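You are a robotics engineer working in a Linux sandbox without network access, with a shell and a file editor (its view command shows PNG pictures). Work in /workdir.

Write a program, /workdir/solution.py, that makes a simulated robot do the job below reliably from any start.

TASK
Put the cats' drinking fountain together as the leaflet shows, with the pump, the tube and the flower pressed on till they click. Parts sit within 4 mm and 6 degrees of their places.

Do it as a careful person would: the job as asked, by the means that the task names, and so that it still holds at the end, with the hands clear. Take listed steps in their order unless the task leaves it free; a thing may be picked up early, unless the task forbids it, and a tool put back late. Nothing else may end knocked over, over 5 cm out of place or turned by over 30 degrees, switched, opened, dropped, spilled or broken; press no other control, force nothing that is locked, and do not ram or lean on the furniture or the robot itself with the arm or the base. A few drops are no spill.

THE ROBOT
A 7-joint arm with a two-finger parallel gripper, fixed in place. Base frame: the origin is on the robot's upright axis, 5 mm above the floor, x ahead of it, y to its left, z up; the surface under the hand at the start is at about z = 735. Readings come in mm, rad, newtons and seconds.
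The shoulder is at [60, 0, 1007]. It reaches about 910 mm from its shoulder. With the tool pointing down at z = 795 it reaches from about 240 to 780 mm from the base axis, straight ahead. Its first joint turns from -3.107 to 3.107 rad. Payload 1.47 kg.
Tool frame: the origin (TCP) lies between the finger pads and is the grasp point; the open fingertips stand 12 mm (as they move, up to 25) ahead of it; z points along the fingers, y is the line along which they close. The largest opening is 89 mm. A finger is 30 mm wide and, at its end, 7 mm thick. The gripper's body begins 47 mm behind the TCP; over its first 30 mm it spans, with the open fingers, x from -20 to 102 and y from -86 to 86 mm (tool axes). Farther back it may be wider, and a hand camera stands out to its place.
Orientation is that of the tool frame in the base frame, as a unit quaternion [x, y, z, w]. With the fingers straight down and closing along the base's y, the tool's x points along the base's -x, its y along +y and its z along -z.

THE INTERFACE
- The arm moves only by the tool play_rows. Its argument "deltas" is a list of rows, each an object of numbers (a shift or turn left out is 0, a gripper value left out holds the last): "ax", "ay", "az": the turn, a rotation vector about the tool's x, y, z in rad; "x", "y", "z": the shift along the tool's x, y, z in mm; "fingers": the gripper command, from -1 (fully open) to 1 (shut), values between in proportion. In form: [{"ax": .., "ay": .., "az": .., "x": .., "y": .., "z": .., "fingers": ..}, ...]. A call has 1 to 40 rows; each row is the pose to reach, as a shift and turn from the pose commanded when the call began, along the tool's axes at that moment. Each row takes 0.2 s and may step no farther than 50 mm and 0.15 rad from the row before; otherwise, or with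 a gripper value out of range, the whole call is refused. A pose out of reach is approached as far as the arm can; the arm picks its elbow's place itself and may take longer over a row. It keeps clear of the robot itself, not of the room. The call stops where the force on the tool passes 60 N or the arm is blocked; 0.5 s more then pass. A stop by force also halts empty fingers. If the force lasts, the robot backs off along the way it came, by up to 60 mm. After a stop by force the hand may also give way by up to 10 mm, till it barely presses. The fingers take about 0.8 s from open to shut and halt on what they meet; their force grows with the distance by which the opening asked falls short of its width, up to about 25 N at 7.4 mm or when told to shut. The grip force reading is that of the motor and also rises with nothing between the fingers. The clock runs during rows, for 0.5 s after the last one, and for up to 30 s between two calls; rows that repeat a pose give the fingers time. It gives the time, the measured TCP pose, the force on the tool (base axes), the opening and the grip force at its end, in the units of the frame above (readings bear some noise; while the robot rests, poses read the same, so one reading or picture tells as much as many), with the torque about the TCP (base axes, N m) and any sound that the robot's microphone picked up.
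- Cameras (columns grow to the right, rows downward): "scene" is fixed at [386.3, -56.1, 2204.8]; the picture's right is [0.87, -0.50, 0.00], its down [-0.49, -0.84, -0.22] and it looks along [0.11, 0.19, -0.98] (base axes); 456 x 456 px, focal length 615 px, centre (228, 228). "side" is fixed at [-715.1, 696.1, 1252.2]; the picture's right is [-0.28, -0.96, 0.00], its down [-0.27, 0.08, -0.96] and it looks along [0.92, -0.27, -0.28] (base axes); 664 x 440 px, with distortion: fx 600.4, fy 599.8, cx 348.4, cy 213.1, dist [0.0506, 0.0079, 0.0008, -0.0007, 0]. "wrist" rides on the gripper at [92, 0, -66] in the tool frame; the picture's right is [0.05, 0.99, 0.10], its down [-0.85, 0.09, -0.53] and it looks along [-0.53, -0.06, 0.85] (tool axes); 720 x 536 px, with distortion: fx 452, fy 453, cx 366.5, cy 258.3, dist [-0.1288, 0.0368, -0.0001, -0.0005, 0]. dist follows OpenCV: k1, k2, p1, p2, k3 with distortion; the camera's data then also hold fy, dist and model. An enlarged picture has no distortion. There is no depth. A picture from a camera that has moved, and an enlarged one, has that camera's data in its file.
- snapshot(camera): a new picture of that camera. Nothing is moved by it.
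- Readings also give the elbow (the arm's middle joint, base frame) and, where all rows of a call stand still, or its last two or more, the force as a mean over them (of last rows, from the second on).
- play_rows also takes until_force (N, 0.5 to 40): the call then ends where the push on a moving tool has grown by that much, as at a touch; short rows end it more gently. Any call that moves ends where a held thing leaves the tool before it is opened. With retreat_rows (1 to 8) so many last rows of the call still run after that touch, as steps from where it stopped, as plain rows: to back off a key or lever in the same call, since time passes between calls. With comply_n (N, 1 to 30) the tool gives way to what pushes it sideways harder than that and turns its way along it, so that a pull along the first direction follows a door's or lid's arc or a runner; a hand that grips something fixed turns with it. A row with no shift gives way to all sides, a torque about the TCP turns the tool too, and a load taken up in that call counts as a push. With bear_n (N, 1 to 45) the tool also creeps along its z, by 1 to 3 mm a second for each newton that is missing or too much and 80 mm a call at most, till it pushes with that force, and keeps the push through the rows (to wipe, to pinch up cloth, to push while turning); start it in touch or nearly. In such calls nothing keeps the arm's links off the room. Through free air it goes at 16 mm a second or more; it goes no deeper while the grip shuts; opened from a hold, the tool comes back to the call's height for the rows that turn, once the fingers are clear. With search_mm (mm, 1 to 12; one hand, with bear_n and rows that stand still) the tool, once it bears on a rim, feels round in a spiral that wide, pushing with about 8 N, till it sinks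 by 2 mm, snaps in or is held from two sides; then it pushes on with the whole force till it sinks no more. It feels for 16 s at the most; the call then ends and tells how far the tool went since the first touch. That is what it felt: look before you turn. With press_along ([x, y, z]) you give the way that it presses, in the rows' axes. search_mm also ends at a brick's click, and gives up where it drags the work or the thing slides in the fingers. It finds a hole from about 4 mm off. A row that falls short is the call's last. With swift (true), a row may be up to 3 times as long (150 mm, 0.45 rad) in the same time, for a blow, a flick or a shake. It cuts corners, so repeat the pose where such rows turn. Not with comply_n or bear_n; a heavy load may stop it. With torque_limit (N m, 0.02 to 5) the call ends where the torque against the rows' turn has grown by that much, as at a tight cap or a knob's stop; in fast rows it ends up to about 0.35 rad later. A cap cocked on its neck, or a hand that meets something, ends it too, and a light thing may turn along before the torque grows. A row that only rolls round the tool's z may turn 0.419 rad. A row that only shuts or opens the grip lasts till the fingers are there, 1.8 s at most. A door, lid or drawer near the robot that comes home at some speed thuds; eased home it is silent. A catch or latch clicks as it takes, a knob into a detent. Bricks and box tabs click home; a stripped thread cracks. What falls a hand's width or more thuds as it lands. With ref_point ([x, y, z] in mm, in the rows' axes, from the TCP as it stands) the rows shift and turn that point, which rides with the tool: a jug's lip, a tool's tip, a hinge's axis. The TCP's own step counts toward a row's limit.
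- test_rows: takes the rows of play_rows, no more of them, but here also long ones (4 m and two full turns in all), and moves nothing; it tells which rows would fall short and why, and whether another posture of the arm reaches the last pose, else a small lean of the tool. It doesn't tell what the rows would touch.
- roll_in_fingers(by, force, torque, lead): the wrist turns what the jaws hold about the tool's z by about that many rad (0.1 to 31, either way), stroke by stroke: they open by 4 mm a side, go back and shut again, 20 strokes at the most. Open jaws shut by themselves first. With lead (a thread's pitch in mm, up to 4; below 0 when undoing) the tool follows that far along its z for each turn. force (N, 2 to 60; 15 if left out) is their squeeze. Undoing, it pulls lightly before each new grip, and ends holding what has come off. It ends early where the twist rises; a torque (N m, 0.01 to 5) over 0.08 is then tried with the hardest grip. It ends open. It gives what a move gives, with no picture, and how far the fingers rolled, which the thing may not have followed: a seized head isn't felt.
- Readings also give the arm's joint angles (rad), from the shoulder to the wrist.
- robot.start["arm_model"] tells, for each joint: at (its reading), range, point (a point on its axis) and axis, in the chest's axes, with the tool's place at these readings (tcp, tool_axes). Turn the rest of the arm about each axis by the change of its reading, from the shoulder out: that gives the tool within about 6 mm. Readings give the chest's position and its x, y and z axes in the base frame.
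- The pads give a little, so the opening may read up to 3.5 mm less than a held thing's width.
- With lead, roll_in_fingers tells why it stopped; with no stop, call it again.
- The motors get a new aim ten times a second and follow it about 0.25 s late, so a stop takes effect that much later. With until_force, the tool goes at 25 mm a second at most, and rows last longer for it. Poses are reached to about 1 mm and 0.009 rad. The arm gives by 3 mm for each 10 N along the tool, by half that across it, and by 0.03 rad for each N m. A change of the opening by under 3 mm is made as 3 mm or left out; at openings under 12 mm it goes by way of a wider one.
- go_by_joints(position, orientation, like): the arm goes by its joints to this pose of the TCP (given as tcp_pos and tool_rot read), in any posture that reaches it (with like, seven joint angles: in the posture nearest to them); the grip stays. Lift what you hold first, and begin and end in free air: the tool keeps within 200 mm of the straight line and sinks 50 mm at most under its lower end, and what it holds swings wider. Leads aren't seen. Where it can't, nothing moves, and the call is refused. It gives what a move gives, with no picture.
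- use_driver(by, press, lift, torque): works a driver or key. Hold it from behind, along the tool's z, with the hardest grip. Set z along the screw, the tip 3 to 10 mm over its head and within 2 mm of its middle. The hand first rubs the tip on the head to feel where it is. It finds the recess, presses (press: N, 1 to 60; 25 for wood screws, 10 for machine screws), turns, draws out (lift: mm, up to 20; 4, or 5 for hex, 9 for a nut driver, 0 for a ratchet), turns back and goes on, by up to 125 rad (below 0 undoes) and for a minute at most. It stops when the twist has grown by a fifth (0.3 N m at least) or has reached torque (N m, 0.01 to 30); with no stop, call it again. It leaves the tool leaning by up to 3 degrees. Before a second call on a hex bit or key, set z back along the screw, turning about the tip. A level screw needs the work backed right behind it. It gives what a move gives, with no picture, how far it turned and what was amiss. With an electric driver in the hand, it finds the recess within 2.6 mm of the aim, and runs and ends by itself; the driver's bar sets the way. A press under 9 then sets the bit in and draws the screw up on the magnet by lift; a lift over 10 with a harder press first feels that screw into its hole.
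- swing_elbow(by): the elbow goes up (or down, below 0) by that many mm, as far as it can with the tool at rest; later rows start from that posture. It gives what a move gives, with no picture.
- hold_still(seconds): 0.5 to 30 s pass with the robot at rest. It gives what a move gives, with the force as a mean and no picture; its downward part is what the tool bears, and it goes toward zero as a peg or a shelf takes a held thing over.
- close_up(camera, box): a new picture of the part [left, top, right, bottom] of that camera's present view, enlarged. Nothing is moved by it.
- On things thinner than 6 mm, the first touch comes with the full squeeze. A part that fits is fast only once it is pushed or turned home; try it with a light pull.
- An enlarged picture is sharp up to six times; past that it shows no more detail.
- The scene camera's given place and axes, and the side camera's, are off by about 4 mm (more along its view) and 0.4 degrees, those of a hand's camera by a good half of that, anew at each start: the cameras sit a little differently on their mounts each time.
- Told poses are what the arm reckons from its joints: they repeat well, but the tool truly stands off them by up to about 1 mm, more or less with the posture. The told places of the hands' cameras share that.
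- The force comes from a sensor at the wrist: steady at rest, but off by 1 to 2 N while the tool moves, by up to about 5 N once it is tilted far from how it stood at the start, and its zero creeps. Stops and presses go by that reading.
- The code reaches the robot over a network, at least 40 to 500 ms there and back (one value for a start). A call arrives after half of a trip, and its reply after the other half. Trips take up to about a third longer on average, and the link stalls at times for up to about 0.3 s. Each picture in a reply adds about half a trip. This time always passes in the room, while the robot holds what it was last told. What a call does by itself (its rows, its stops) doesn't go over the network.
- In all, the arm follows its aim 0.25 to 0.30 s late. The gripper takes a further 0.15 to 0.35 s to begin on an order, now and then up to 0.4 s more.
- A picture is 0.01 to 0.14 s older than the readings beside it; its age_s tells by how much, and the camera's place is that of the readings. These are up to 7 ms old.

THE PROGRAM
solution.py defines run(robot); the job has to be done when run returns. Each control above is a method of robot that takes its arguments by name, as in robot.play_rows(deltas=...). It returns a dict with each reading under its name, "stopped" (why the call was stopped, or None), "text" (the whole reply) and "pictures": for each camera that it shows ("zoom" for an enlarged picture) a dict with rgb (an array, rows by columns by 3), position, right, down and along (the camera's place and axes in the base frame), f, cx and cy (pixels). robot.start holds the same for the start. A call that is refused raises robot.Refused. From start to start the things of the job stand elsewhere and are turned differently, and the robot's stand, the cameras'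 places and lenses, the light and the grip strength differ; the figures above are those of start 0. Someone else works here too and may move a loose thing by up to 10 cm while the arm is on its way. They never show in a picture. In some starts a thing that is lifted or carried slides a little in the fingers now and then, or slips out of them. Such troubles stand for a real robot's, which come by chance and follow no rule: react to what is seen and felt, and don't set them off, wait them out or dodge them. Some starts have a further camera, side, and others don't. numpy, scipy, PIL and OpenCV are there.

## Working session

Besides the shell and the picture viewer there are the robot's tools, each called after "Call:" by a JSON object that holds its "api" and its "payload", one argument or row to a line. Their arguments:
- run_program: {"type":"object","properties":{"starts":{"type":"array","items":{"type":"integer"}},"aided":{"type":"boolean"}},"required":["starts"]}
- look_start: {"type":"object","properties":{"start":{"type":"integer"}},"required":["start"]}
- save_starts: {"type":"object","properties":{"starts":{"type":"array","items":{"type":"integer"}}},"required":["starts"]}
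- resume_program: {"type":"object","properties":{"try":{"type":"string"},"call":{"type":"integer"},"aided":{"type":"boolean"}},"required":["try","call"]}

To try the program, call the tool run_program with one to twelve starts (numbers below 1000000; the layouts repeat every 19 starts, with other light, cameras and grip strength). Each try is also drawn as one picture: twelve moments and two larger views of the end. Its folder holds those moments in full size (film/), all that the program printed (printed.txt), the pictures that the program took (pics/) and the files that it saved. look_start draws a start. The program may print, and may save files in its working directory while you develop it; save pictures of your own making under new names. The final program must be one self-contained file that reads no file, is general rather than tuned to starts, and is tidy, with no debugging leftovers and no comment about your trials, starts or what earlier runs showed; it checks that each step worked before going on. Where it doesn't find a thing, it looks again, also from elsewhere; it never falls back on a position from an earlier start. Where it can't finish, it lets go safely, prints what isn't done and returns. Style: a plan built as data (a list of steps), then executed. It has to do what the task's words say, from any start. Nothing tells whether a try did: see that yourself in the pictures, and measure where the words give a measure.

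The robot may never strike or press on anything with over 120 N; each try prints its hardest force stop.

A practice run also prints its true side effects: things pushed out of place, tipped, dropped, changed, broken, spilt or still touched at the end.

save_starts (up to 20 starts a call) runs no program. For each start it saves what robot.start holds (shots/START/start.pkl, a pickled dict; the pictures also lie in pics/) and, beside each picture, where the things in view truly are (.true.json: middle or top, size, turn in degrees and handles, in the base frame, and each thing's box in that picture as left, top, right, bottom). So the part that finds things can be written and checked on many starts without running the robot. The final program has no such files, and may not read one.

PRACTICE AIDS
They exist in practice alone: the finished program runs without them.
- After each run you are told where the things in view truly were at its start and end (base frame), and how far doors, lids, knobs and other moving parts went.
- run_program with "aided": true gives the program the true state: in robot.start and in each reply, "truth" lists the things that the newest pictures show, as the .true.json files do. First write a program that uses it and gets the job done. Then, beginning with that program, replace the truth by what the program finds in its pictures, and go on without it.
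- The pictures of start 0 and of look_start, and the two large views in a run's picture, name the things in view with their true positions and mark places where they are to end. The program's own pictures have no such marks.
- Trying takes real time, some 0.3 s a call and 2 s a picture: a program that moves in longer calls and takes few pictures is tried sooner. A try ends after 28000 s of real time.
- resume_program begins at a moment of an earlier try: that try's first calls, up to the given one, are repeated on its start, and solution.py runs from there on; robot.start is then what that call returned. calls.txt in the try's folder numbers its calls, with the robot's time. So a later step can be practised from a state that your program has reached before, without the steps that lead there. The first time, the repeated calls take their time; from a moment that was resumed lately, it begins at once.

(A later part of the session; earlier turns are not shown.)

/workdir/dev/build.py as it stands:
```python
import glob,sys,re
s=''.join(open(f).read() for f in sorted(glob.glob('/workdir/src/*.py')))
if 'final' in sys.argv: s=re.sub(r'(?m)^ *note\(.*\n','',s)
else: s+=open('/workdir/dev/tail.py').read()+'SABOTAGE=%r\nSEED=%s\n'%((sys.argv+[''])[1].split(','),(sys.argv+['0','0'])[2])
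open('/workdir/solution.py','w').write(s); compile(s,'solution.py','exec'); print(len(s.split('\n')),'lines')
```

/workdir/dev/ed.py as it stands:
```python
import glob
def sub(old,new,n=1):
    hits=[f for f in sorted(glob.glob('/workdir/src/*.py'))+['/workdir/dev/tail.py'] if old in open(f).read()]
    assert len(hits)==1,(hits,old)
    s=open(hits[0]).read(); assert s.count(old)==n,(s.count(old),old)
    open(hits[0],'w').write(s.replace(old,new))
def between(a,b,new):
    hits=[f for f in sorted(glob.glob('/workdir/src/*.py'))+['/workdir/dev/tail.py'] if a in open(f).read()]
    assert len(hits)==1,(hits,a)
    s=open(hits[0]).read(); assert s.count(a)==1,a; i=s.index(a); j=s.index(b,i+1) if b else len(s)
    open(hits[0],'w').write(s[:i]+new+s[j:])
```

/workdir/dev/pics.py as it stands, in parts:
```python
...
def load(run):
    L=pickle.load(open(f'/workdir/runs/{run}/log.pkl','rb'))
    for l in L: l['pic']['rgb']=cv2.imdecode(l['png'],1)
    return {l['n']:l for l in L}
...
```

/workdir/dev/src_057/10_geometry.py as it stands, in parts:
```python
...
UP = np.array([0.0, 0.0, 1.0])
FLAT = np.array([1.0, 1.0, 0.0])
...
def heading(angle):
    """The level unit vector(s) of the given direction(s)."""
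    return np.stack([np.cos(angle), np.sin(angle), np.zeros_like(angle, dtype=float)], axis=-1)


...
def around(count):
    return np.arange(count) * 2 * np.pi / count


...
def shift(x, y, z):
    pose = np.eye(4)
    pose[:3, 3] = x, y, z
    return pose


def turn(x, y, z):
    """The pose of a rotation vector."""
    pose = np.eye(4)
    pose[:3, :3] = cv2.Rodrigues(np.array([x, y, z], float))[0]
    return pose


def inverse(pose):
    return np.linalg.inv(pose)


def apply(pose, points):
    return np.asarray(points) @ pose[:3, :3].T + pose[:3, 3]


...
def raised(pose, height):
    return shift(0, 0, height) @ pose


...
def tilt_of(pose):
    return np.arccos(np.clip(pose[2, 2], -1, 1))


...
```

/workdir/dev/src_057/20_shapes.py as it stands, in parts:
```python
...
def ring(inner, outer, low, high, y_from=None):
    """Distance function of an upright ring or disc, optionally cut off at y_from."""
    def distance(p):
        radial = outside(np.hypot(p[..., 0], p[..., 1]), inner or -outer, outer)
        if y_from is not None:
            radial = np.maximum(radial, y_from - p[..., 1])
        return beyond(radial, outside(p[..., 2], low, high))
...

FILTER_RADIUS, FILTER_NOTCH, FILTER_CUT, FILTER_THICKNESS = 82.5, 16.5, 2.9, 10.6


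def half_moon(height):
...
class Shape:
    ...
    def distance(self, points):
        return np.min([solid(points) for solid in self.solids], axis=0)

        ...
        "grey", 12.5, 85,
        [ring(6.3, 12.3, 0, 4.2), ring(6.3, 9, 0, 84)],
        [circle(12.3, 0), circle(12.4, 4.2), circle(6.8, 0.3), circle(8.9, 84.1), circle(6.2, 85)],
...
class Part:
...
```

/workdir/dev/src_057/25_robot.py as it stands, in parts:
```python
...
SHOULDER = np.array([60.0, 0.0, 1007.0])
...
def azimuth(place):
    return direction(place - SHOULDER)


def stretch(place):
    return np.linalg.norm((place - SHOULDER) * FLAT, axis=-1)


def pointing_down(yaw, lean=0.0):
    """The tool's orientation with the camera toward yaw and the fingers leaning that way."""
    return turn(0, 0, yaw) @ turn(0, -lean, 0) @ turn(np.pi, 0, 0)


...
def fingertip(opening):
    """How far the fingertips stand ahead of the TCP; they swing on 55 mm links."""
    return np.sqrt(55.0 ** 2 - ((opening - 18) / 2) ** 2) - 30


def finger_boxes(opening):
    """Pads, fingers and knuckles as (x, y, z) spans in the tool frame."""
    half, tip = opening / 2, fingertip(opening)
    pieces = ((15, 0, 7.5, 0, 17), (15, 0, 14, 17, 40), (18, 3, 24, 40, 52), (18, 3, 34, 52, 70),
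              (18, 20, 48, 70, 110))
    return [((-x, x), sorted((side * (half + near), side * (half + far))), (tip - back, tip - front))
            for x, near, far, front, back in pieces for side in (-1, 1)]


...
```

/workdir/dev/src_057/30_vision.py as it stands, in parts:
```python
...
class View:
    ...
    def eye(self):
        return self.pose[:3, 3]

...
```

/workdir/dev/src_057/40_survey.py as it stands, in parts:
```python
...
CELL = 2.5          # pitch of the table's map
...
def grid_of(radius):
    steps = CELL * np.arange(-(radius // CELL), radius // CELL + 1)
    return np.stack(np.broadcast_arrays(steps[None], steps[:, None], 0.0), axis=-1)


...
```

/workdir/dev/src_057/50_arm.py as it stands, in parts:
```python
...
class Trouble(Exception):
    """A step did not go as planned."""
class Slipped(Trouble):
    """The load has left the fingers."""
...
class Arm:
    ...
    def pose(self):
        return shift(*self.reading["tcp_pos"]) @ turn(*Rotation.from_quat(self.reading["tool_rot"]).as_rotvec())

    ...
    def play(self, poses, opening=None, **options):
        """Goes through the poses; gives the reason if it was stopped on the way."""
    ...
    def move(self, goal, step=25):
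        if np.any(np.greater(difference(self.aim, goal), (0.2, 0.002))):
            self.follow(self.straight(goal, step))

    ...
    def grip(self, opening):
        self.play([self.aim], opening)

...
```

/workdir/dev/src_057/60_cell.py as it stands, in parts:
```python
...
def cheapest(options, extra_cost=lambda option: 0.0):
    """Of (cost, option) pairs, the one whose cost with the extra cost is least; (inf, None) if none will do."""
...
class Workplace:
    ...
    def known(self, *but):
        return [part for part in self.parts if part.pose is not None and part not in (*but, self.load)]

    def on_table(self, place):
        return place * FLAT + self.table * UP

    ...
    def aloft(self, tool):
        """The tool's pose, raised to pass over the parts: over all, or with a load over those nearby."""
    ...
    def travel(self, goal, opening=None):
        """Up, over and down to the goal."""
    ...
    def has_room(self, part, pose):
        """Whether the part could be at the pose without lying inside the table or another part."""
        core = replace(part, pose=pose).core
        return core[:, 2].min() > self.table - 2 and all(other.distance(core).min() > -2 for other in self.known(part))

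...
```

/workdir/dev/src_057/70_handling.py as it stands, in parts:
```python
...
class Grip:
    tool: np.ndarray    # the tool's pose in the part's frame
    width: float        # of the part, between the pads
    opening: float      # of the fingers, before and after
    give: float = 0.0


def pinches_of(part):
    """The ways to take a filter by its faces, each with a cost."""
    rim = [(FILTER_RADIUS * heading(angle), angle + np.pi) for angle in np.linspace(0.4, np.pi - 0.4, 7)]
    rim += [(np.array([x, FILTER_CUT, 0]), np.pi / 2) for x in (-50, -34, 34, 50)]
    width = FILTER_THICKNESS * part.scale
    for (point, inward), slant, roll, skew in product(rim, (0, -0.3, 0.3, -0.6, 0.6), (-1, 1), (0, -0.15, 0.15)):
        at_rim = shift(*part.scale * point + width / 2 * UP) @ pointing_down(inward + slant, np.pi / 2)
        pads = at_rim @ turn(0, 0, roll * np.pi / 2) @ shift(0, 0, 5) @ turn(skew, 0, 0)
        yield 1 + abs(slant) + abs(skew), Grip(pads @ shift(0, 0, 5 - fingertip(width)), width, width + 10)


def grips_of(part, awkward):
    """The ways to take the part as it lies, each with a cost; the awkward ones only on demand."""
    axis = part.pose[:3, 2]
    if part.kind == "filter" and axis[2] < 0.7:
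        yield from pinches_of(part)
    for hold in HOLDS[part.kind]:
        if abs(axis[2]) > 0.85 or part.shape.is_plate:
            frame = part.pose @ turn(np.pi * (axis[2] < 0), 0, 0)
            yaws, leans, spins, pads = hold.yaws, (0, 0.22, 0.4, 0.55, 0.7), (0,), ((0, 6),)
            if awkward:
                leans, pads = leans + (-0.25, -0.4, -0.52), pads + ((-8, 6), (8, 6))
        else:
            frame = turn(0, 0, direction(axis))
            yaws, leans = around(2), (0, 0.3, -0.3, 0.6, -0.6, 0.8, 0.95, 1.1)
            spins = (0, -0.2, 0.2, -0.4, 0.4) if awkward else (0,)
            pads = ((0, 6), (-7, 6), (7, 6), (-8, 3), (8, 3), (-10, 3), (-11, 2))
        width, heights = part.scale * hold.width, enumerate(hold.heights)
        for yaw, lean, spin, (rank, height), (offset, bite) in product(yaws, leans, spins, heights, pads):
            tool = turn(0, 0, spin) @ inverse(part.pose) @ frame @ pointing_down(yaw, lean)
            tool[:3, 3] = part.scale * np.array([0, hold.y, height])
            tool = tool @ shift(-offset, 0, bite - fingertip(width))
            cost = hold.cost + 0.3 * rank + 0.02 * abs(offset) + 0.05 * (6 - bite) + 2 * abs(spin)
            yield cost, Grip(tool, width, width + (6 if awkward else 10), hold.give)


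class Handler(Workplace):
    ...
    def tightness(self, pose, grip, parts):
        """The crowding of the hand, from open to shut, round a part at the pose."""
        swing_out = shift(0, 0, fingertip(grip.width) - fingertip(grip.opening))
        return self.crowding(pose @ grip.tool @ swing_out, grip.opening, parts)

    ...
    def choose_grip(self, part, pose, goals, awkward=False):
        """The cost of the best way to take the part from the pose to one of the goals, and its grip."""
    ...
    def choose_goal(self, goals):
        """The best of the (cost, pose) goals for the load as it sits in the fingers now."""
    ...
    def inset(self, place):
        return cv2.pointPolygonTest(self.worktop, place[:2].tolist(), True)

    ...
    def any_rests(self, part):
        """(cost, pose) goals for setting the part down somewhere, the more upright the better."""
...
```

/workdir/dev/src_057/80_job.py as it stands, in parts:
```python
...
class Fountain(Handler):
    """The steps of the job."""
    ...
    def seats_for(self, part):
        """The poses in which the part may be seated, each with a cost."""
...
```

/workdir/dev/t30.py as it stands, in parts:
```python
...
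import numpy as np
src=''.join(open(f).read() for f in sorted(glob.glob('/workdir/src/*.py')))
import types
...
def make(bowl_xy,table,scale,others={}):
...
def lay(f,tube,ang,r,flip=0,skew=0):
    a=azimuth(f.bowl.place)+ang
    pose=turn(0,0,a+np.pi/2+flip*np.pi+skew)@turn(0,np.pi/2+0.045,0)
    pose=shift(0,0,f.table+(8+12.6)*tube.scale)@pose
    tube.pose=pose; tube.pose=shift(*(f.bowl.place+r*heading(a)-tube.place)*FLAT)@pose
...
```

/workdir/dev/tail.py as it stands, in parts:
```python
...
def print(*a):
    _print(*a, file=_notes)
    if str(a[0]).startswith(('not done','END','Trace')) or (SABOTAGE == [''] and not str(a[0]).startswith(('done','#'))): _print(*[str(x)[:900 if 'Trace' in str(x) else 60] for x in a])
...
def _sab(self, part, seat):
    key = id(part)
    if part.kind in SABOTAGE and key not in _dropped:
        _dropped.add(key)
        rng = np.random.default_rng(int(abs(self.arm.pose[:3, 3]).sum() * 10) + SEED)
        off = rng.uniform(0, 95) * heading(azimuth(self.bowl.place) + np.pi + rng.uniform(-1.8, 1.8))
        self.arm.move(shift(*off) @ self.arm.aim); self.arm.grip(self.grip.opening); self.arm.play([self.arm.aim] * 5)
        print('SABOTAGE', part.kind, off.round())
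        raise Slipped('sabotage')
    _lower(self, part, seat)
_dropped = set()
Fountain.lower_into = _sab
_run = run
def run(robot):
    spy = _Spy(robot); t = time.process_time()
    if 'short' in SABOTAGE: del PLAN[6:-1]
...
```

```bash
cd /workdir && grep -n "finger_boxes" src/*.py && grep -n -B12 -A8 "finger_boxes" src/30_vision.py | head -60; cat dev/grips.py | head -50; grep -n -A12 "^def resting_poses" src/*.py; cat dev/n.sh
```

```text
src/25_robot.py:32:def finger_boxes(opening):
src/25_robot.py:52:    return np.vstack([skin(spans, 5.5) for spans in finger_boxes(opening)]
src/30_vision.py:55:            for low, high in np.transpose(finger_boxes(self.opening), (0, 2, 1)):
43-        rays = self.rays(pixels)
44-        return self.eye + rays * (height - self.eye[2]) / np.minimum(rays[:, 2:], -0.02)
45-
46-    def shows(self, pixels, margin=4):
47-        return np.all((pixels > margin) & (pixels < self.size - 1 - margin), axis=-1)
48-
49-    def past_fingers(self, points):
50-        """Which of the points are not hidden by the fingers."""
51-        clear = np.ones(points.shape[:-1], bool)
52-        if self.tool is not None:
53-            eye = apply(inverse(self.tool), self.eye)
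54-            sight = apply(inverse(self.tool), points) - eye + 1e-9
55:            for low, high in np.transpose(finger_boxes(self.opening), (0, 2, 1)):
56-                limits = (low - 1 - eye) / sight, (high + 1 - eye) / sight
57-                clear &= np.minimum(*limits).max(-1) > np.minimum(np.maximum(*limits).min(-1), 1)
58-        return clear
59-
60-    @cached_property
61-    def grain(self):
62-        """Edge strength (0 to 1) times cosine and sine of twice the edge's direction."""
63-        soft = cv2.GaussianBlur(self.tones, (0, 0), 1.0)
import sys,re,glob
k=sys.argv[1]
for f in sorted(sum((glob.glob('/workdir/runs/%s_*/notes.txt'%p) for p in sys.argv[2:]),[])):
    on=False; g=''
    for l in open(f):
        l=l.strip()
        if l.startswith('grip '+k): g='lean '+l.split()[-1]+' z'+re.findall(r'\[([^\]]*)\]',l)[0].split()[2]
        if l.startswith('gripped '+k): on=True; s=f[14:-10].replace('_start','/')+' '+g+' '+' '.join(l.split()[2:5])
        elif on and l.startswith('in hand'): b=re.findall(r'\[([^\]]*)\]',l); s+=' |%s z%s r%s'%(l.split()[2],b[0].split()[2],b[1].split()[1])
        elif on and (l.startswith('lowered') or l.startswith('trouble') or l.startswith('locate')): print(s,l[:28] if l[0]=='t' else ''); on=False
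src/40_survey.py:12:def resting_poses(part, place, turns=24):
src/40_survey.py-13-    """The poses in which the part can lie with its middle over a place on a level surface."""
src/40_survey.py-14-    poses = []
src/40_survey.py-15-    for tilt, height in part.shape.rests:
src/40_survey.py-16-        period = 2 * np.pi if np.sin(tilt) > 0.1 else part.shape.period
src/40_survey.py-17-        for yaw in np.arange(0, max(period - 0.01, 0.01), 2 * np.pi / turns):
src/40_survey.py-18-            pose = turn(0, 0, yaw) @ turn(tilt, 0, 0)
src/40_survey.py-19-            poses.append(shift(*place + height * part.scale * UP - apply(pose, part.middle) * FLAT) @ pose)
src/40_survey.py-20-    return poses
src/40_survey.py-21-
src/40_survey.py-22-
src/40_survey.py-23-def outline_gap(part, pose, cells, eye):
src/40_survey.py-24-    """How far each cell of a level plane lies outside the part's outline, seen from the eye."""
grep -v " 24 " runs/$1/notes.txt | cut -c1-120 | sed 's/ t[0-9.]* pic wrist//' | tr -s ' ' | tr '\n' '|' | cut -c1-${2:-1500}
```

```bash
cd /workdir/dev && python3 - <<'E'
from ed import *
between('def finger_boxes(opening):','    return [((-x, x)','''def finger_boxes(opening):
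    """Pads, ribs and links as (x, y, z) spans in the tool frame."""
    half, tip = opening / 2, fingertip(opening)
    pieces = ((15, 0, 7.5, 0, 40), (8, 0, 14, 10, 40), (17, 3, 15, 38, 70), (10, 3, 22, 42, 52), (10, 3, 32, 50, 75),
              (10, 20, 54 - 0.3 * half, 56 + 0.4 * half, 110))
''')
between('def pinches_of(part):','def grips_of','''def pinches_of(part):
    """The ways to take a filter by its faces, each with a cost."""
    rim = [(FILTER_RADIUS * heading(angle), angle + np.pi) for angle in np.linspace(0.4, np.pi - 0.4, 7)]
    rim += [(np.array([x, FILTER_CUT, 0]), np.pi / 2) for x in (-50, -34, 34, 50)]
    width = FILTER_THICKNESS * part.scale
    for (point, inward), slant, roll, skew in product(rim, (0, -0.3, 0.3, -0.6, 0.6), (-1, 1), (0, -0.15, 0.15)):
        at_rim = shift(*part.scale * point + width / 2 * UP) @ pointing_down(inward + slant, np.pi / 2)
        pads = at_rim @ turn(0, 0, roll * np.pi / 2) @ shift(0, 0, 5) @ turn(skew, 0, 0)
        yield 1 + abs(slant) + abs(skew), Grip(pads @ shift(0, 0, 5 - fingertip(width)), width, width + 10)


def flange_grips_of(part):
    """The ways to take the tube by its flange's faces, with one fingertip resting on its wall, each with a cost."""
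    width = FLANGE_THICKNESS * part.scale
    for inward, roll, offset in product(around(36), (-1, 1), (0, -6, 6, -11, 11)):
        on_axis = shift(*width / 2 * UP) @ pointing_down(inward, np.pi / 2) @ turn(0, 0, roll * np.pi / 2)
        tool = on_axis @ shift(offset, 0, 1 - TUBE_RADIUS * part.scale - fingertip(width))
        yield 4 + 0.05 * abs(offset), Grip(tool, width, width + 6, touch=3)


''')
sub('''        yield from pinches_of(part)
''','''        yield from pinches_of(part)
    if part.kind == "tube" and awkward:
        yield from flange_grips_of(part)
''')
sub('''    opening: float      # of the fingers, before and after
    give: float = 0.0
''','''    opening: float      # of the fingers, before and after
    give: float = 0.0
    touch: float = 0.0  # the last stretch of the way down, on which a fingertip is meant to meet the part
''')
sub('fingertip(grip.width) - fingertip(grip.opening))','fingertip(grip.width) - fingertip(grip.opening) - grip.touch)')
sub('''FILTER_RADIUS, FILTER_NOTCH, FILTER_CUT, FILTER_THICKNESS = 82.5, 16.5, 2.9, 10.6
''','''FILTER_RADIUS, FILTER_NOTCH, FILTER_CUT, FILTER_THICKNESS = 82.5, 16.5, 2.9, 10.6
TUBE_RADIUS, FLANGE_THICKNESS = 9.0, 4.2
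''')
sub('[ring(6.3, 12.3, 0, 4.2), ring(6.3, 9, 0, 84)]','[ring(6.3, 12.3, 0, FLANGE_THICKNESS), ring(6.3, TUBE_RADIUS, 0, 84)]')
E
cat > t32.py <<'E'
from t30 import *
from multiprocessing import Pool
def scene(k):
    rng=np.random.default_rng(k); sc=rng.uniform(.92,1.08); R=rng.uniform(540,660)
    f,P=make((SHOULDER+R*heading(0.5))[:2],734,sc); t=P['tube']
    while True:
        ang=rng.uniform(-np.pi,np.pi); r=rng.choice([38.5,56,rng.uniform(38,56)]); lay(f,t,ang,r*sc,rng.integers(2)); ax=rng.uniform(-22,22); t.pose=t.pose@shift(0,0,ax)
        ends=apply(t.pose,sc*np.vstack([12.3*heading(around(24)),9*heading(around(24))+85*UP]))
        if np.linalg.norm((ends-f.bowl.place)*FLAT,axis=1).max()<79*sc: break
    return f,t,(round(sc,2),int(R),round(ang,1),int(r),int(ax))
def job(k):
    f,t,d=scene(k)
    c2,g=f.choose_grip(t,t.pose,f.any_rests(t),True)
    return *d,round(c2,1),g and round(g.width),g and round(np.pi-tilt_of(t.pose@g.tool),2)
if __name__=='__main__':
    with Pool(2) as p:
        for x in p.map(job,range(30)): print(*x)
E
time python3 t32.py
```

```text
1.02 572 -2.9 38 18 15.4 4 0.04
1.0 654 -2.2 38 -3 15.5 4 0.04
0.96 575 0.4 40 7 17.4 4 0.35
0.93 568 1.9 38 -2 16.3 4 0.05
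1.07 601 1.9 41 1 15.1 4 0.18
1.05 636 0.1 43 -5 16.1 4 0.18
1.01 581 2.1 38 -12 inf None None
1.02 647 1.7 38 16 15.6 4 0.05
0.97 658 -0.4 38 0 16.0 4 0.18
1.06 574 2.3 38 -2 15.1 4 0.18
1.07 564 2.1 40 -16 inf None None
0.94 599 -2.7 40 5 16.0 4 0.04
0.96 653 1.1 38 15 16.4 4 0.04
1.06 642 2.0 38 19 15.3 4 0.04
1.05 583 1.6 50 3 15.8 4 0.18
1.03 637 1.8 38 19 15.5 4 0.04
1.01 591 2.9 38 -14 inf None None
1.06 559 0.4 38 -5 15.6 4 0.18
0.98 626 -1.4 39 2 15.9 4 0.04
0.99 651 2.7 45 4 15.8 4 0.18
0.96 595 -1.1 38 5 16.2 4 0.04
1.04 612 1.3 38 21 15.5 4 0.04
0.98 563 2.2 38 2 15.6 4 0.04
1.03 616 -2.3 38 15 15.5 4 0.04
0.97 588 2.4 39 14 15.8 4 0.04
0.95 540 -1.8 38 -13 inf None None
1.0 568 -2.7 50 2 15.8 4 0.04
1.03 577 -3.1 38 19 15.3 4 0.04
1.06 646 1.7 38 -7 15.8 4 0.18
0.93 600 0.8 38 -3 16.5 4 0.04
real	0m13.544s
user	0m24.516s
sys	0m0.099s
```

```bash
cd /workdir/dev && python3 - <<'E'
from ed import *
between('    def slide_aside(self, part):','        cells = grid_of(4 * CELL)','''    def choose_slide(self, part):
        """The free way that leaves the part with more room, in easier reach and, if it can be, ready to be taken."""
        def hindrance(way):
            place = part.place + way
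            room = min(other.distance(place + np.outer([0, 30, 60], UP)).min() for other in self.known(part))
            blocked = not all(self.has_room(part, shift(*share * way) @ part.pose) for share in (0.3, 0.6, 1, 1.15))
            return (1000 * blocked + 2 * max(abs(stretch(place) - 500) - 150, 0) + 2 * max(75 - room, 0)
                    + 2 * max(20 - self.inset(place), 0) + 0.3 * np.linalg.norm(way))

        def futility(way):
            return 100 * (self.choose_grip(part, shift(*way) @ part.pose, rests, awkward=True)[1] is None)

        ways = [length * heading(yaw) for yaw in around(24) for length in (15, 30, 55, 90)]
        rests = self.any_rests(part)
        cost, way = cheapest(sorted(zip(map(hindrance, ways), ways), key=first)[:10], futility)
        if cost > 1000 and self.setbacks > 2:
            raise Trouble(f"the {part.kind} is hemmed in")
        return way

    def slide_aside(self, part):
        """Slides the part under the fingertips to a better place."""
        way = self.choose_slide(part)
''')
E
cat > t33.py <<'E'
from t32 import *
def job2(k):
    f,t,d=scene(k)
    if k>=100:
        lay(f,t,k*0.7,55.5*t.scale,k%2,0.04*(1 if k%2==0 else -1)*-1)
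    out=[]
    for i in range(3):
        c2,g=f.choose_grip(t,t.pose,f.any_rests(t),True); out.append(round(c2,1))
        if g: break
        t0=time.time(); w=f.choose_slide(t); t.pose=shift(*w)@t.pose; out+= [w,round(time.time()-t0)]
    return *d,*out
with Pool(2) as p:
    for x in p.map(job2,[6,10,16,25]+list(range(100,110))): print(*x)
E
time python3 t33.py
```

```text
1.01 581 2.1 38 -12 inf [-10.61 -10.61   0.  ] 1 15.5
1.07 564 2.1 40 -16 inf [ 7.5  12.99  0.  ] 1 15.3
1.01 591 2.9 38 -14 inf [-7.5  12.99  0.  ] 1 15.5
0.95 540 -1.8 38 -13 inf [15.  0.  0.] 1 16.3
1.05 611 1.8 38 -13 16.3
1.07 583 2.3 38 -12 16.0
0.95 610 2.0 38 -1 16.9
0.97 566 0.7 38 -1 16.6
1.05 623 1.5 45 14 16.0
1.02 658 0.4 38 -10 16.4
1.08 544 -2.4 38 -15 16.2
1.02 597 -2.5 38 18 17.3
1.06 615 -0.1 38 5 16.7
1.01 640 1.6 38 -13 16.8
real	0m9.523s
user	0m18.100s
sys	0m0.090s
```

```bash
cd /workdir/dev && python3 - <<'E'
from ed import *
sub('''    key = id(part)
''','''    key = id(part)
    if part.kind == 'tube' and 'floor' in SABOTAGE and key not in _dropped:
        _dropped.add(key)
        rng = np.random.default_rng(int(abs(self.arm.pose[:3, 3]).sum() * 10) + SEED)
        goals = []
        for yaw in around(24):
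            c = rng.uniform(0, 3); flat = turn(0, 0, yaw) @ turn(np.pi / 2, 0, 0) @ shift(*-part.middle)
            at = self.on_table(self.bowl.place) + 95 * part.scale * UP + rng.choice([-1, 1]) * 48 * part.scale * heading(yaw)
            goals += [(c, shift(*at) @ flat @ turn(0, 0, s)) for s in around(24)]
        self.travel(self.aloft(self.choose_goal(goals) @ inverse(self.held))); self.arm.move(raised(self.arm.aim, -18))
        self.arm.grip(self.grip.opening); self.arm.play([self.arm.aim] * 5)
        print('SABOTAGE floor')
        raise Slipped('sabotage')
''')
E
cd .. && python3 dev/build.py floor,short
```

```text
1866 lines
```

Call:
{"api": "run_program", "payload": {
  "starts": [108,112,115],
  "aided": true
}}

```text
start 108: the program ran to its end; ended at 509 s after 235 calls; force stops 0; side effects: none; picture: runs/060_start108/film.png
truly, at the start (base frame, mm): fountain bowl middle [577.0, 232.0, 773.0], turned -20.0 degrees; sponge sleeve middle [441.0, 165.0, 746.0], turned -68.0 degrees; filter basket middle [439.0, 621.0, 748.0], turned 1.0 degrees; charcoal filter middle [310.0, 365.0, 747.0], turned -49.0 degrees; charcoal filter middle [755.0, -64.0, 747.0], turned -57.0 degrees; drinking dish middle [870.0, 44.0, 750.0], turned 39.0 degrees; fountain pump middle [618.0, 38.0, 756.0], turned -52.0 degrees; riser tube middle [753.0, 203.0, 745.0], turned 69.0 degrees; flower spout middle [497.0, 462.0, 747.0], turned 104.0 degrees
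truly, at the end (base frame, mm): fountain bowl middle [577.0, 232.0, 773.0], turned -20.0 degrees; sponge sleeve middle [577.0, 232.0, 760.0], turned 29.0 degrees; filter basket middle [439.0, 621.0, 748.0], turned 1.0 degrees; charcoal filter middle [310.0, 365.0, 747.0], turned -49.0 degrees; charcoal filter middle [755.0, -64.0, 747.0], turned -57.0 degrees; drinking dish middle [870.0, 44.0, 750.0], turned 39.0 degrees; fountain pump middle [577.0, 232.0, 764.0], turned -52.0 degrees; riser tube middle [577.0, 232.0, 815.0], turned 117.0 degrees; flower spout middle [497.0, 462.0, 747.0], turned 104.0 degrees
END seated 4 heard snap snap peak 21 N cpu 80

start 112: the program ran to its end; ended at 491 s after 251 calls; force stops 0; side effects: none; picture: runs/060_start112/film.png
truly, at the start (base frame, mm): fountain bowl middle [407.0, 457.0, 779.0], turned -74.0 degrees; sponge sleeve middle [474.0, 245.0, 753.0], turned 30.0 degrees; filter basket middle [714.0, 298.0, 755.0], turned 135.0 degrees; charcoal filter middle [104.0, 588.0, 754.0], turned 95.0 degrees; charcoal filter middle [537.0, 101.0, 754.0], turned -64.0 degrees; drinking dish middle [216.0, 740.0, 757.0], turned 11.0 degrees; fountain pump middle [293.0, 589.0, 763.0], turned -70.0 degrees; riser tube middle [340.0, 655.0, 752.0], turned 0.0 degrees; flower spout middle [249.0, 328.0, 755.0], turned -83.0 degrees
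truly, at the end (base frame, mm): fountain bowl middle [407.0, 458.0, 779.0], turned -74.0 degrees; sponge sleeve middle [408.0, 457.0, 766.0], turned 30.0 degrees; filter basket middle [714.0, 298.0, 755.0], turned 135.0 degrees; charcoal filter middle [104.0, 588.0, 754.0], turned 95.0 degrees; charcoal filter middle [537.0, 101.0, 754.0], turned -64.0 degrees; drinking dish middle [216.0, 740.0, 757.0], turned 11.0 degrees; fountain pump middle [407.0, 458.0, 770.0], turned -71.0 degrees; riser tube middle [407.0, 458.0, 818.0], turned 119.0 degrees; flower spout middle [249.0, 328.0, 755.0], turned -83.0 degrees
END seated 4 heard snap snap peak 18 N cpu 80

start 115: the program ran to its end; ended at 655 s after 313 calls; force stops 0; side effects: none; picture: runs/060_start115/film.png
truly, at the start (base frame, mm): fountain bowl middle [546.0, 295.0, 788.0], turned -58.0 degrees; sponge sleeve middle [461.0, 134.0, 759.0], turned 166.0 degrees; filter basket middle [796.0, 78.0, 761.0], turned -45.0 degrees; charcoal filter middle [285.0, 343.0, 760.0], turned 136.0 degrees; charcoal filter middle [659.0, -50.0, 760.0], turned -43.0 degrees; drinking dish middle [366.0, 626.0, 763.0], turned 28.0 degrees; fountain pump middle [564.0, 111.0, 770.0], turned -76.0 degrees; riser tube middle [360.0, 252.0, 758.0], turned 40.0 degrees; flower spout middle [291.0, 496.0, 761.0], turned 46.0 degrees
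truly, at the end (base frame, mm): fountain bowl middle [575.0, 345.0, 788.0], turned -58.0 degrees; sponge sleeve middle [575.0, 345.0, 774.0], turned 168.0 degrees; filter basket middle [796.0, 78.0, 761.0], turned -45.0 degrees; charcoal filter middle [285.0, 343.0, 760.0], turned 136.0 degrees; charcoal filter middle [659.0, -50.0, 760.0], turned -43.0 degrees; drinking dish middle [366.0, 626.0, 763.0], turned 28.0 degrees; fountain pump middle [575.0, 345.0, 778.0], turned -7.0 degrees; riser tube middle [575.0, 345.0, 832.0], turned 144.0 degrees; flower spout middle [291.0, 496.0, 761.0], turned 46.0 degrees
END seated 4 heard snap snap peak 37 N cpu 119
```

```bash
cd /workdir && cat > dev/m.sh <<'E'
for f in runs/$1_*/notes.txt; do echo "== $f"; sed -n '/done: slip/,$p' $f | grep -E "SABO|STOP|hunt|rearr|slide|gripped|in hand|trouble" | sed -E 's/ at \[.*//; s/(gripped tube [0-9.]+ [0-9.]+).*/\1/; s/in hand ([0-9.]+) [0-9.]+/ih \1/; s/rearrange tube [0-9]+/re/' | cut -c1-70 | tr -s ' ' | tr '\n' '|' | cut -c1-${2:-900}; echo; done
E
bash dev/m.sh 060 1300
```

```text
== runs/060_start108/notes.txt
 re False 18.03| gripped tube 18.0 18.03| ih 0.91 [ 1.2 0.7 -0. ] [ 0. 0.02 -0.01]| ih 0.87 [ 0.49 0.21 -0.7 ] [ 0. 0.01 -0.01]| gripped tube 17.7 18.03| ih 0.94 [-0.18 -0.37 0.2 ] [-0. 0.01 0. ]| ih 0.93 [0.4 0.05 0.66] [ 0. -0.01 -0. ]| ih 0.94 [-0.29 -0.13 -0.32] [ 0. 0. -0.]|SABOTAGE floor|trouble: sabotage| hunt tube 0.87 [614.5 261.4 753. ] 93.07| re False False| re True 4.21| gripped tube 5.3 4.21| ih 0.92 [ 1. 0.3 -0.2] [-0. 0. -0.01]| ih 0.93 [-1.2 -0.5 0.5] [0.01 0. 0.01]| gripped tube 18.0 18.03| ih 0.92 [-2.3 0.1 4. ] [-0. -0.06 0. ]| ih 0.95 [-0.57 -0.28 -0.04] [-0. -0. 0.]| ih 0.95 [-0.1 -0.19 0.51] [-0. -0.01 0. ]|

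== runs/060_start112/notes.txt
 re False 16.91| gripped tube 17.1 16.91| ih 0.92 [-0.9 -0. 2.9] [ 0. 0.03 -0.01]| ih 0.87 [ 0.11 0.36 -0.12] [-0. 0.01 0. ]| gripped tube 16.8 16.91| ih 0.96 [-0.13 0.34 0.82] [-0. -0.03 0.01]| ih 0.91 [ 0.6 -0.2 -1.5] [ 0. 0.02 -0. ]| ih 0.94 [-0.53 -0.19 0.96] [ 0. -0.02 -0. ]|SABOTAGE floor|trouble: sabotage| hunt tube 0.89 [451.9 482.2 760.1] 92.48| re False False| re True 3.95| gripped tube 4.8 3.95| ih 0.88 [ 1.1 -0.8 0.1] [0.01 0. 0.03]| ih 0.82 [-1.5 -0. 1. ] [-0. 0. -0.01]| gripped tube 16.8 16.91| ih 0.98 [-0.18 -0.22 0.86] [-0. -0.01 0. ]| ih 0.86 [ 0.47 0.06 -0.47] [ 0. 0. -0.]| ih 0.94 [ 0.04 -0.62 -0.23] [ 0. -0. -0.]|

== runs/060_start115/notes.txt
 re False 19.02| gripped tube 19.1 19.02| ih 0.83 [ 1.1 -0.5 -0.2] [-0. -0. 0.]| ih 0.8 [-0.13 -0.04 -0.24] [ 0. 0. -0.]| gripped tube 18.7 19.02| ih 0.95 [ 2. 0.1 -2.1] [-0. 0. -0.]| ih 0.88 [ 2.8 -0.7 4.7] [0. 0.08 0. ]| ih 0.97 [-0.17 0.72 -0.95] [-0. 0. -0.]|SABOTAGE floor|trouble: sabotage| hunt tube 0.82 [523.4 338.3 766.7] 92.78| re False False| re True 4.44| gripped tube 5.1 4.44| ih 0.88 [ 0.48 -0.96 0.59] [-0. 0. 0.01]| ih 0.87 [-1.4 0.2 1.3] [-0.02 -0. -0.01]| gripped tube 18.7 19.02| ih 0.96 [ 1.3 0. -1.9] [0. 0.01 0. ]| ih 0.95 [-0.34 -0.32 0.16] [ 0. -0. 0.]| ih 0.98 [ 0.31 0.02 -0.73] [ 0. -0. 0.]|
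```

```bash
cd /workdir && grep -E "trouble|fountain" runs/060_start115/notes.txt | cut -c1-90; cat > dev/t34.py <<'E'
import sys, glob, types, pickle, re, time
import numpy as np
from multiprocessing import Pool
def mod(name,d):
    M=types.ModuleType(name); sys.modules[name]=M; M.note=lambda *a: None
    exec(compile(''.join(open(f).read() for f in sorted(glob.glob(d+'/*.py'))),name,'exec'),M.__dict__); return M
OLD,NEW=mod('old','/workdir/dev/src_057'),mod('new','/workdir/src')
cases=[]
for fn in sorted(glob.glob('/workdir/runs/0[3-5]*/log.pkl')):
    try: L=pickle.load(open(fn,'rb')); txt=open(fn.replace('log.pkl','notes.txt')).read()
    except Exception: continue
    byn={l['n']:l for l in L}; seen=set()
    for m in re.finditer(r'hunt (\w+) (0\.[7-9]\d*) .*?#(\d+) t[\d.]+ pic wrist',txt,re.S):
        kind,n=m.group(1),int(m.group(3)); l=byn.get(n)
        if not l or kind in seen: continue
        idx=[i for i,p in enumerate(l['parts']) if p['kind']==kind and not p['seated'] and p['pose'] is not None]
        if not idx: continue
        seen.add(kind); cases.append((fn[14:-8].replace('_start','/'),idx[0],l['parts'],l['table']))
def job(c):
    name,i,parts,table=c; out=[]
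    for M in (OLD,NEW):
        f=M.Fountain.__new__(M.Fountain); f.parts=[M.Part(p['kind'],p['pose'],p['scale'],p['seated']) for p in parts]; f.bowl=f.parts[0]; f.table=table
        cam=np.eye(4); cam[:3,:3]=np.array([[0.05,0.99,0.10],[-0.85,0.09,-0.53],[-0.53,-0.06,0.85]]).T; cam[:3,3]=[92,0,-66]
        f.camera=cam; f.load=None; f.snags=[]; f.setbacks=0
        a=M.azimuth(f.bowl.place); u,v=M.heading(a)[:2],M.heading(a+np.pi/2)[:2]
        f.worktop=M.cv2.convexHull(np.float32([f.bowl.place[:2]+x*u+y*v for x in(-260,100) for y in(-400,400)]))
        t=f.parts[i]
        c1=f.choose_grip(t,t.pose,f.seats_for(t))[0]
        out.append('D' if c1<np.inf else 'A' if f.choose_grip(t,t.pose,f.any_rests(t),True)[0]<np.inf else '-')
    return name,t.kind,round(np.degrees(M.tilt_of(t.pose))),int(np.linalg.norm((t.place-f.bowl.place)[:2])),int(t.place[2]-table),*out
print(len(cases))
with Pool(2) as p: R=p.map(job,cases)
from collections import Counter
print(Counter((r[1],r[-2]+r[-1]) for r in R))
for r in R:
    if r[-1]!=r[-2] or r[-1]=='-': print(*r)
E
time timeout 560 python3 dev/t34.py
```

```text
trouble: the bowl is not where it was
    fountain bowl 0.99 [28.5 49.4  0. ]
trouble: the part slipped out of the fingers
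    fountain bowl 0.79 [0.89 0.17 0.  ]
trouble: the pump no longer lies where it did
    fountain bowl 0.86 [-0.64 -0.2   0.  ]
trouble: sabotage
    fountain bowl 0.69 [-0.28 -0.08  0.  ]
40
Counter({('filter', 'DD'): 10, ('tube', 'DD'): 7, ('sponge', 'DD'): 5, ('basket', 'DD'): 5, ('pump', 'AA'): 3, ('dish', 'DD'): 2, ('flower', 'AA'): 2, ('sponge', 'AD'): 1, ('sponge', '--'): 1, ('pump', 'AD'): 1, ('pump', '-A'): 1, ('basket', 'AA'): 1, ('filter', 'AA'): 1})
032/36 sponge 35 42 33 A D
035/49 sponge 89 67 39 - -
035/50 pump 0 52 29 A D
035/51 pump 0 50 30 - A
real	0m45.294s
user	1m21.327s
sys	0m0.785s
```

```bash
cd /workdir && python3 dev/build.py floor,pump,sponge,filter,flower 1
```

```text
1866 lines
```

Call:
{"api": "run_program", "payload": {
  "starts": [106,107,109,110,113,114,116,117],
  "aided": true
}}

```text
start 106: the program ran to its end; ended at 1430 s after 668 calls; force stops 0; side effects: none; picture: runs/061_start106/film.png
truly, at the start (base frame, mm): fountain bowl middle [279.0, 584.0, 772.0], turned -4.0 degrees; sponge sleeve middle [116.0, 457.0, 744.0], turned -173.0 degrees; filter basket middle [553.0, 644.0, 746.0], turned 6.0 degrees; charcoal filter middle [-23.0, 451.0, 745.0], turned 171.0 degrees; charcoal filter middle [564.0, 413.0, 745.0], turned -1.0 degrees; drinking dish middle [-143.0, 652.0, 748.0], turned 90.0 degrees; fountain pump middle [107.0, 621.0, 754.0], turned 39.0 degrees; riser tube middle [146.0, 701.0, 743.0], turned -108.0 degrees; flower spout middle [415.0, 395.0, 745.0], turned -176.0 degrees
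truly, at the end (base frame, mm): fountain bowl middle [278.0, 585.0, 772.0], turned -5.0 degrees; sponge sleeve middle [278.0, 585.0, 759.0], turned -121.0 degrees; filter basket middle [278.0, 585.0, 794.0], turned 104.0 degrees; charcoal filter middle [234.0, 574.0, 797.0], turned 103.0 degrees; charcoal filter middle [320.0, 595.0, 797.0], turned -76.0 degrees; drinking dish middle [279.0, 585.0, 823.0], turned 90.0 degrees; fountain pump middle [278.0, 585.0, 763.0], turned 33.0 degrees; riser tube middle [278.0, 585.0, 816.0], turned -19.0 degrees; flower spout middle [278.0, 585.0, 862.0], turned -177.0 degrees
END seated 9 heard snap snap snap peak 36 N cpu 230

start 107: the program ran to its end; ended at 1418 s after 620 calls; force stops 0; side effects: none; picture: runs/061_start107/film.png
truly, at the start (base frame, mm): fountain bowl middle [607.0, 156.0, 769.0], turned -53.0 degrees; sponge sleeve middle [448.0, 142.0, 742.0], turned 59.0 degrees; filter basket middle [345.0, 494.0, 744.0], turned 28.0 degrees; charcoal filter middle [297.0, 292.0, 743.0], turned 119.0 degrees; charcoal filter middle [705.0, -142.0, 743.0], turned -58.0 degrees; drinking dish middle [818.0, 19.0, 746.0], turned 16.0 degrees; fountain pump middle [384.0, 183.0, 752.0], turned -119.0 degrees; riser tube middle [427.0, 266.0, 741.0], turned 109.0 degrees; flower spout middle [542.0, -3.0, 744.0], turned -61.0 degrees
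truly, at the end (base frame, mm): fountain bowl middle [607.0, 156.0, 769.0], turned -53.0 degrees; sponge sleeve middle [607.0, 156.0, 756.0], turned 10.0 degrees; filter basket middle [608.0, 156.0, 791.0], turned 51.0 degrees; charcoal filter middle [574.0, 184.0, 794.0], turned 51.0 degrees; charcoal filter middle [704.0, -39.0, 743.0], turned -151.0 degrees; drinking dish middle [819.0, 19.0, 746.0], turned 16.0 degrees; fountain pump middle [607.0, 156.0, 760.0], turned 144.0 degrees; riser tube middle [607.0, 156.0, 811.0], turned 1.0 degrees; flower spout middle [527.0, -10.0, 744.0], turned -58.0 degrees
not done: lay the second filter in the basket; lower the dish over the
END seated 6 heard snap snap peak 20 N cpu 328

start 109: the program ran to its end; ended at 1670 s after 780 calls; force stops 0; side effects: none; picture: runs/061_start109/film.png
truly, at the start (base frame, mm): fountain bowl middle [462.0, 491.0, 785.0], turned 43.0 degrees; sponge sleeve middle [355.0, 339.0, 758.0], turned -116.0 degrees; filter basket middle [672.0, 285.0, 760.0], turned -64.0 degrees; charcoal filter middle [80.0, 666.0, 759.0], turned 138.0 degrees; charcoal filter middle [545.0, 179.0, 759.0], turned -23.0 degrees; drinking dish middle [352.0, 690.0, 762.0], turned 106.0 degrees; fountain pump middle [198.0, 469.0, 768.0], turned -126.0 degrees; riser tube middle [246.0, 390.0, 756.0], turned 104.0 degrees; flower spout middle [300.0, 435.0, 759.0], turned 64.0 degrees
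truly, at the end (base frame, mm): fountain bowl middle [462.0, 491.0, 785.0], turned 43.0 degrees; sponge sleeve middle [463.0, 491.0, 772.0], turned -86.0 degrees; filter basket middle [463.0, 492.0, 806.0], turned -94.0 degrees; charcoal filter middle [420.0, 495.0, 809.0], turned 86.0 degrees; charcoal filter middle [656.0, 406.0, 758.0], turned -94.0 degrees; drinking dish middle [352.0, 690.0, 762.0], turned 106.0 degrees; fountain pump middle [462.0, 491.0, 776.0], turned -101.0 degrees; riser tube middle [462.0, 491.0, 827.0], turned -110.0 degrees; flower spout middle [292.0, 408.0, 765.0], turned 78.0 degrees
not done: lay the second filter in the basket; lower the dish over the
END seated 6 heard snap snap peak 36 N cpu 373

start 110: the program ran to its end; ended at 1576 s after 723 calls; force stops 0; side effects: none; picture: runs/061_start110/film.png
truly, at the start (base frame, mm): fountain bowl middle [362.0, 567.0, 788.0], turned -41.0 degrees; sponge sleeve middle [144.0, 503.0, 761.0], turned -54.0 degrees; filter basket middle [610.0, 283.0, 763.0], turned -69.0 degrees; charcoal filter middle [4.0, 735.0, 762.0], turned -121.0 degrees; charcoal filter middle [496.0, 148.0, 762.0], turned 160.0 degrees; drinking dish middle [235.0, 816.0, 765.0], turned -37.0 degrees; fountain pump middle [320.0, 362.0, 771.0], turned 30.0 degrees; riser tube middle [282.0, 671.0, 759.0], turned -150.0 degrees; flower spout middle [114.0, 604.0, 762.0], turned -67.0 degrees
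truly, at the end (base frame, mm): fountain bowl middle [363.0, 569.0, 788.0], turned -41.0 degrees; sponge sleeve middle [364.0, 569.0, 775.0], turned 76.0 degrees; filter basket middle [364.0, 569.0, 810.0], turned -83.0 degrees; charcoal filter middle [320.0, 563.0, 813.0], turned 97.0 degrees; charcoal filter middle [408.0, 576.0, 813.0], turned -82.0 degrees; drinking dish middle [364.0, 569.0, 839.0], turned -15.0 degrees; fountain pump middle [363.0, 569.0, 779.0], turned 118.0 degrees; riser tube middle [363.0, 569.0, 831.0], turned 21.0 degrees; flower spout middle [363.0, 569.0, 877.0], turned -113.0 degrees
END seated 9 heard snap snap thud snap peak 36 N cpu 244

start 113: the program ran to its end; ended at 4351 s after 1618 calls; force stops 1, the hardest at 60 N; side effects: none; picture: runs/061_start113/film.png
truly, at the start (base frame, mm): fountain bowl middle [693.0, 38.0, 778.0], turned -178.0 degrees; sponge sleeve middle [470.0, 11.0, 753.0], turned 15.0 degrees; filter basket middle [878.0, -153.0, 755.0], turned -31.0 degrees; charcoal filter middle [344.0, 289.0, 754.0], turned -14.0 degrees; charcoal filter middle [695.0, -232.0, 754.0], turned -37.0 degrees; drinking dish middle [528.0, 349.0, 757.0], turned 13.0 degrees; fountain pump middle [501.0, 157.0, 763.0], turned 49.0 degrees; riser tube middle [365.0, 98.0, 752.0], turned 157.0 degrees; flower spout middle [565.0, -109.0, 755.0], turned -95.0 degrees
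truly, at the end (base frame, mm): fountain bowl middle [695.0, 39.0, 778.0], turned -178.0 degrees; sponge sleeve middle [695.0, 39.0, 766.0], turned -42.0 degrees; filter basket middle [695.0, 40.0, 798.0], turned 39.0 degrees; charcoal filter middle [669.0, 71.0, 801.0], turned 40.0 degrees; charcoal filter middle [721.0, 10.0, 801.0], turned -140.0 degrees; drinking dish middle [696.0, 40.0, 824.0], turned 8.0 degrees; fountain pump middle [695.0, 39.0, 770.0], turned 145.0 degrees; riser tube middle [695.0, 39.0, 817.0], turned -170.0 degrees; flower spout middle [695.0, 39.0, 858.0], turned 129.0 degrees
END seated 9 heard snap snap snap peak 23 N cpu 1365

start 114: the program ran to its end; ended at 1325 s after 647 calls; force stops 0; side effects: none; picture: runs/061_start114/film.png
truly, at the start (base frame, mm): fountain bowl middle [624.0, 315.0, 774.0], turned -70.0 degrees; sponge sleeve middle [376.0, 278.0, 747.0], turned -102.0 degrees; filter basket middle [859.0, 157.0, 749.0], turned 51.0 degrees; charcoal filter middle [278.0, 358.0, 748.0], turned 140.0 degrees; charcoal filter middle [715.0, 26.0, 748.0], turned 122.0 degrees; drinking dish middle [333.0, 564.0, 751.0], turned 24.0 degrees; fountain pump middle [503.0, 499.0, 757.0], turned -42.0 degrees; riser tube middle [554.0, 92.0, 746.0], turned -113.0 degrees; flower spout middle [392.0, 422.0, 748.0], turned 73.0 degrees; leaflet middle [776.0, 534.0, 863.0], turned -35.0 degrees
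truly, at the end (base frame, mm): fountain bowl middle [626.0, 314.0, 774.0], turned -67.0 degrees; sponge sleeve middle [626.0, 314.0, 761.0], turned 112.0 degrees; filter basket middle [626.0, 313.0, 795.0], turned -8.0 degrees; charcoal filter middle [632.0, 355.0, 798.0], turned -8.0 degrees; charcoal filter middle [620.0, 271.0, 798.0], turned 172.0 degrees; drinking dish middle [626.0, 315.0, 824.0], turned 9.0 degrees; fountain pump middle [626.0, 314.0, 765.0], turned -73.0 degrees; riser tube middle [626.0, 314.0, 816.0], turned 142.0 degrees; flower spout middle [626.0, 314.0, 861.0], turned 51.0 degrees
END seated 9 heard snap snap snap peak 33 N cpu 235

start 116: the program ran to its end; ended at 2679 s after 1048 calls; force stops 0; side effects: none; picture: runs/061_start116/film.png
truly, at the start (base frame, mm): fountain bowl middle [222.0, 624.0, 781.0], turned -5.0 degrees; sponge sleeve middle [426.0, 436.0, 754.0], turned -91.0 degrees; filter basket middle [542.0, 590.0, 756.0], turned 3.0 degrees; charcoal filter middle [-83.0, 463.0, 755.0], turned -30.0 degrees; charcoal filter middle [588.0, 415.0, 755.0], turned -145.0 degrees; drinking dish middle [-118.0, 709.0, 758.0], turned -8.0 degrees; fountain pump middle [87.0, 408.0, 764.0], turned 116.0 degrees; riser tube middle [273.0, 397.0, 753.0], turned 25.0 degrees; flower spout middle [43.0, 598.0, 756.0], turned -22.0 degrees
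truly, at the end (base frame, mm): fountain bowl middle [205.0, 626.0, 781.0], turned -14.0 degrees; sponge sleeve middle [205.0, 626.0, 768.0], turned -88.0 degrees; filter basket middle [206.0, 626.0, 801.0], turned 102.0 degrees; charcoal filter middle [166.0, 618.0, 804.0], turned 102.0 degrees; charcoal filter middle [246.0, 636.0, 804.0], turned -78.0 degrees; drinking dish middle [206.0, 626.0, 828.0], turned -1.0 degrees; fountain pump middle [205.0, 626.0, 772.0], turned -26.0 degrees; riser tube middle [205.0, 626.0, 821.0], turned -18.0 degrees; flower spout middle [205.0, 626.0, 864.0], turned -53.0 degrees
END seated 9 heard snap snap snap peak 26 N cpu 722

start 117: the program ran to its end; ended at 1235 s after 653 calls; force stops 0; side effects: none; picture: runs/061_start117/film.png
truly, at the start (base frame, mm): fountain bowl middle [602.0, 188.0, 768.0], turned -37.0 degrees; sponge sleeve middle [530.0, 50.0, 743.0], turned 16.0 degrees; filter basket middle [443.0, 523.0, 745.0], turned -19.0 degrees; charcoal filter middle [283.0, 394.0, 744.0], turned -51.0 degrees; charcoal filter middle [704.0, -127.0, 744.0], turned -52.0 degrees; drinking dish middle [816.0, 11.0, 747.0], turned 28.0 degrees; fountain pump middle [628.0, -20.0, 753.0], turned 179.0 degrees; riser tube middle [488.0, 309.0, 742.0], turned -62.0 degrees; flower spout middle [625.0, 415.0, 745.0], turned 168.0 degrees
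truly, at the end (base frame, mm): fountain bowl middle [602.0, 186.0, 768.0], turned -36.0 degrees; sponge sleeve middle [602.0, 185.0, 756.0], turned 6.0 degrees; filter basket middle [601.0, 186.0, 788.0], turned 55.0 degrees; charcoal filter middle [633.0, 163.0, 791.0], turned -126.0 degrees; charcoal filter middle [568.0, 208.0, 791.0], turned 56.0 degrees; drinking dish middle [602.0, 186.0, 814.0], turned 25.0 degrees; fountain pump middle [602.0, 186.0, 760.0], turned -166.0 degrees; riser tube middle [602.0, 186.0, 807.0], turned 27.0 degrees; flower spout middle [602.0, 186.0, 849.0], turned 145.0 degrees
END seated 9 heard snap snap thud snap peak 53 N cpu 221
```

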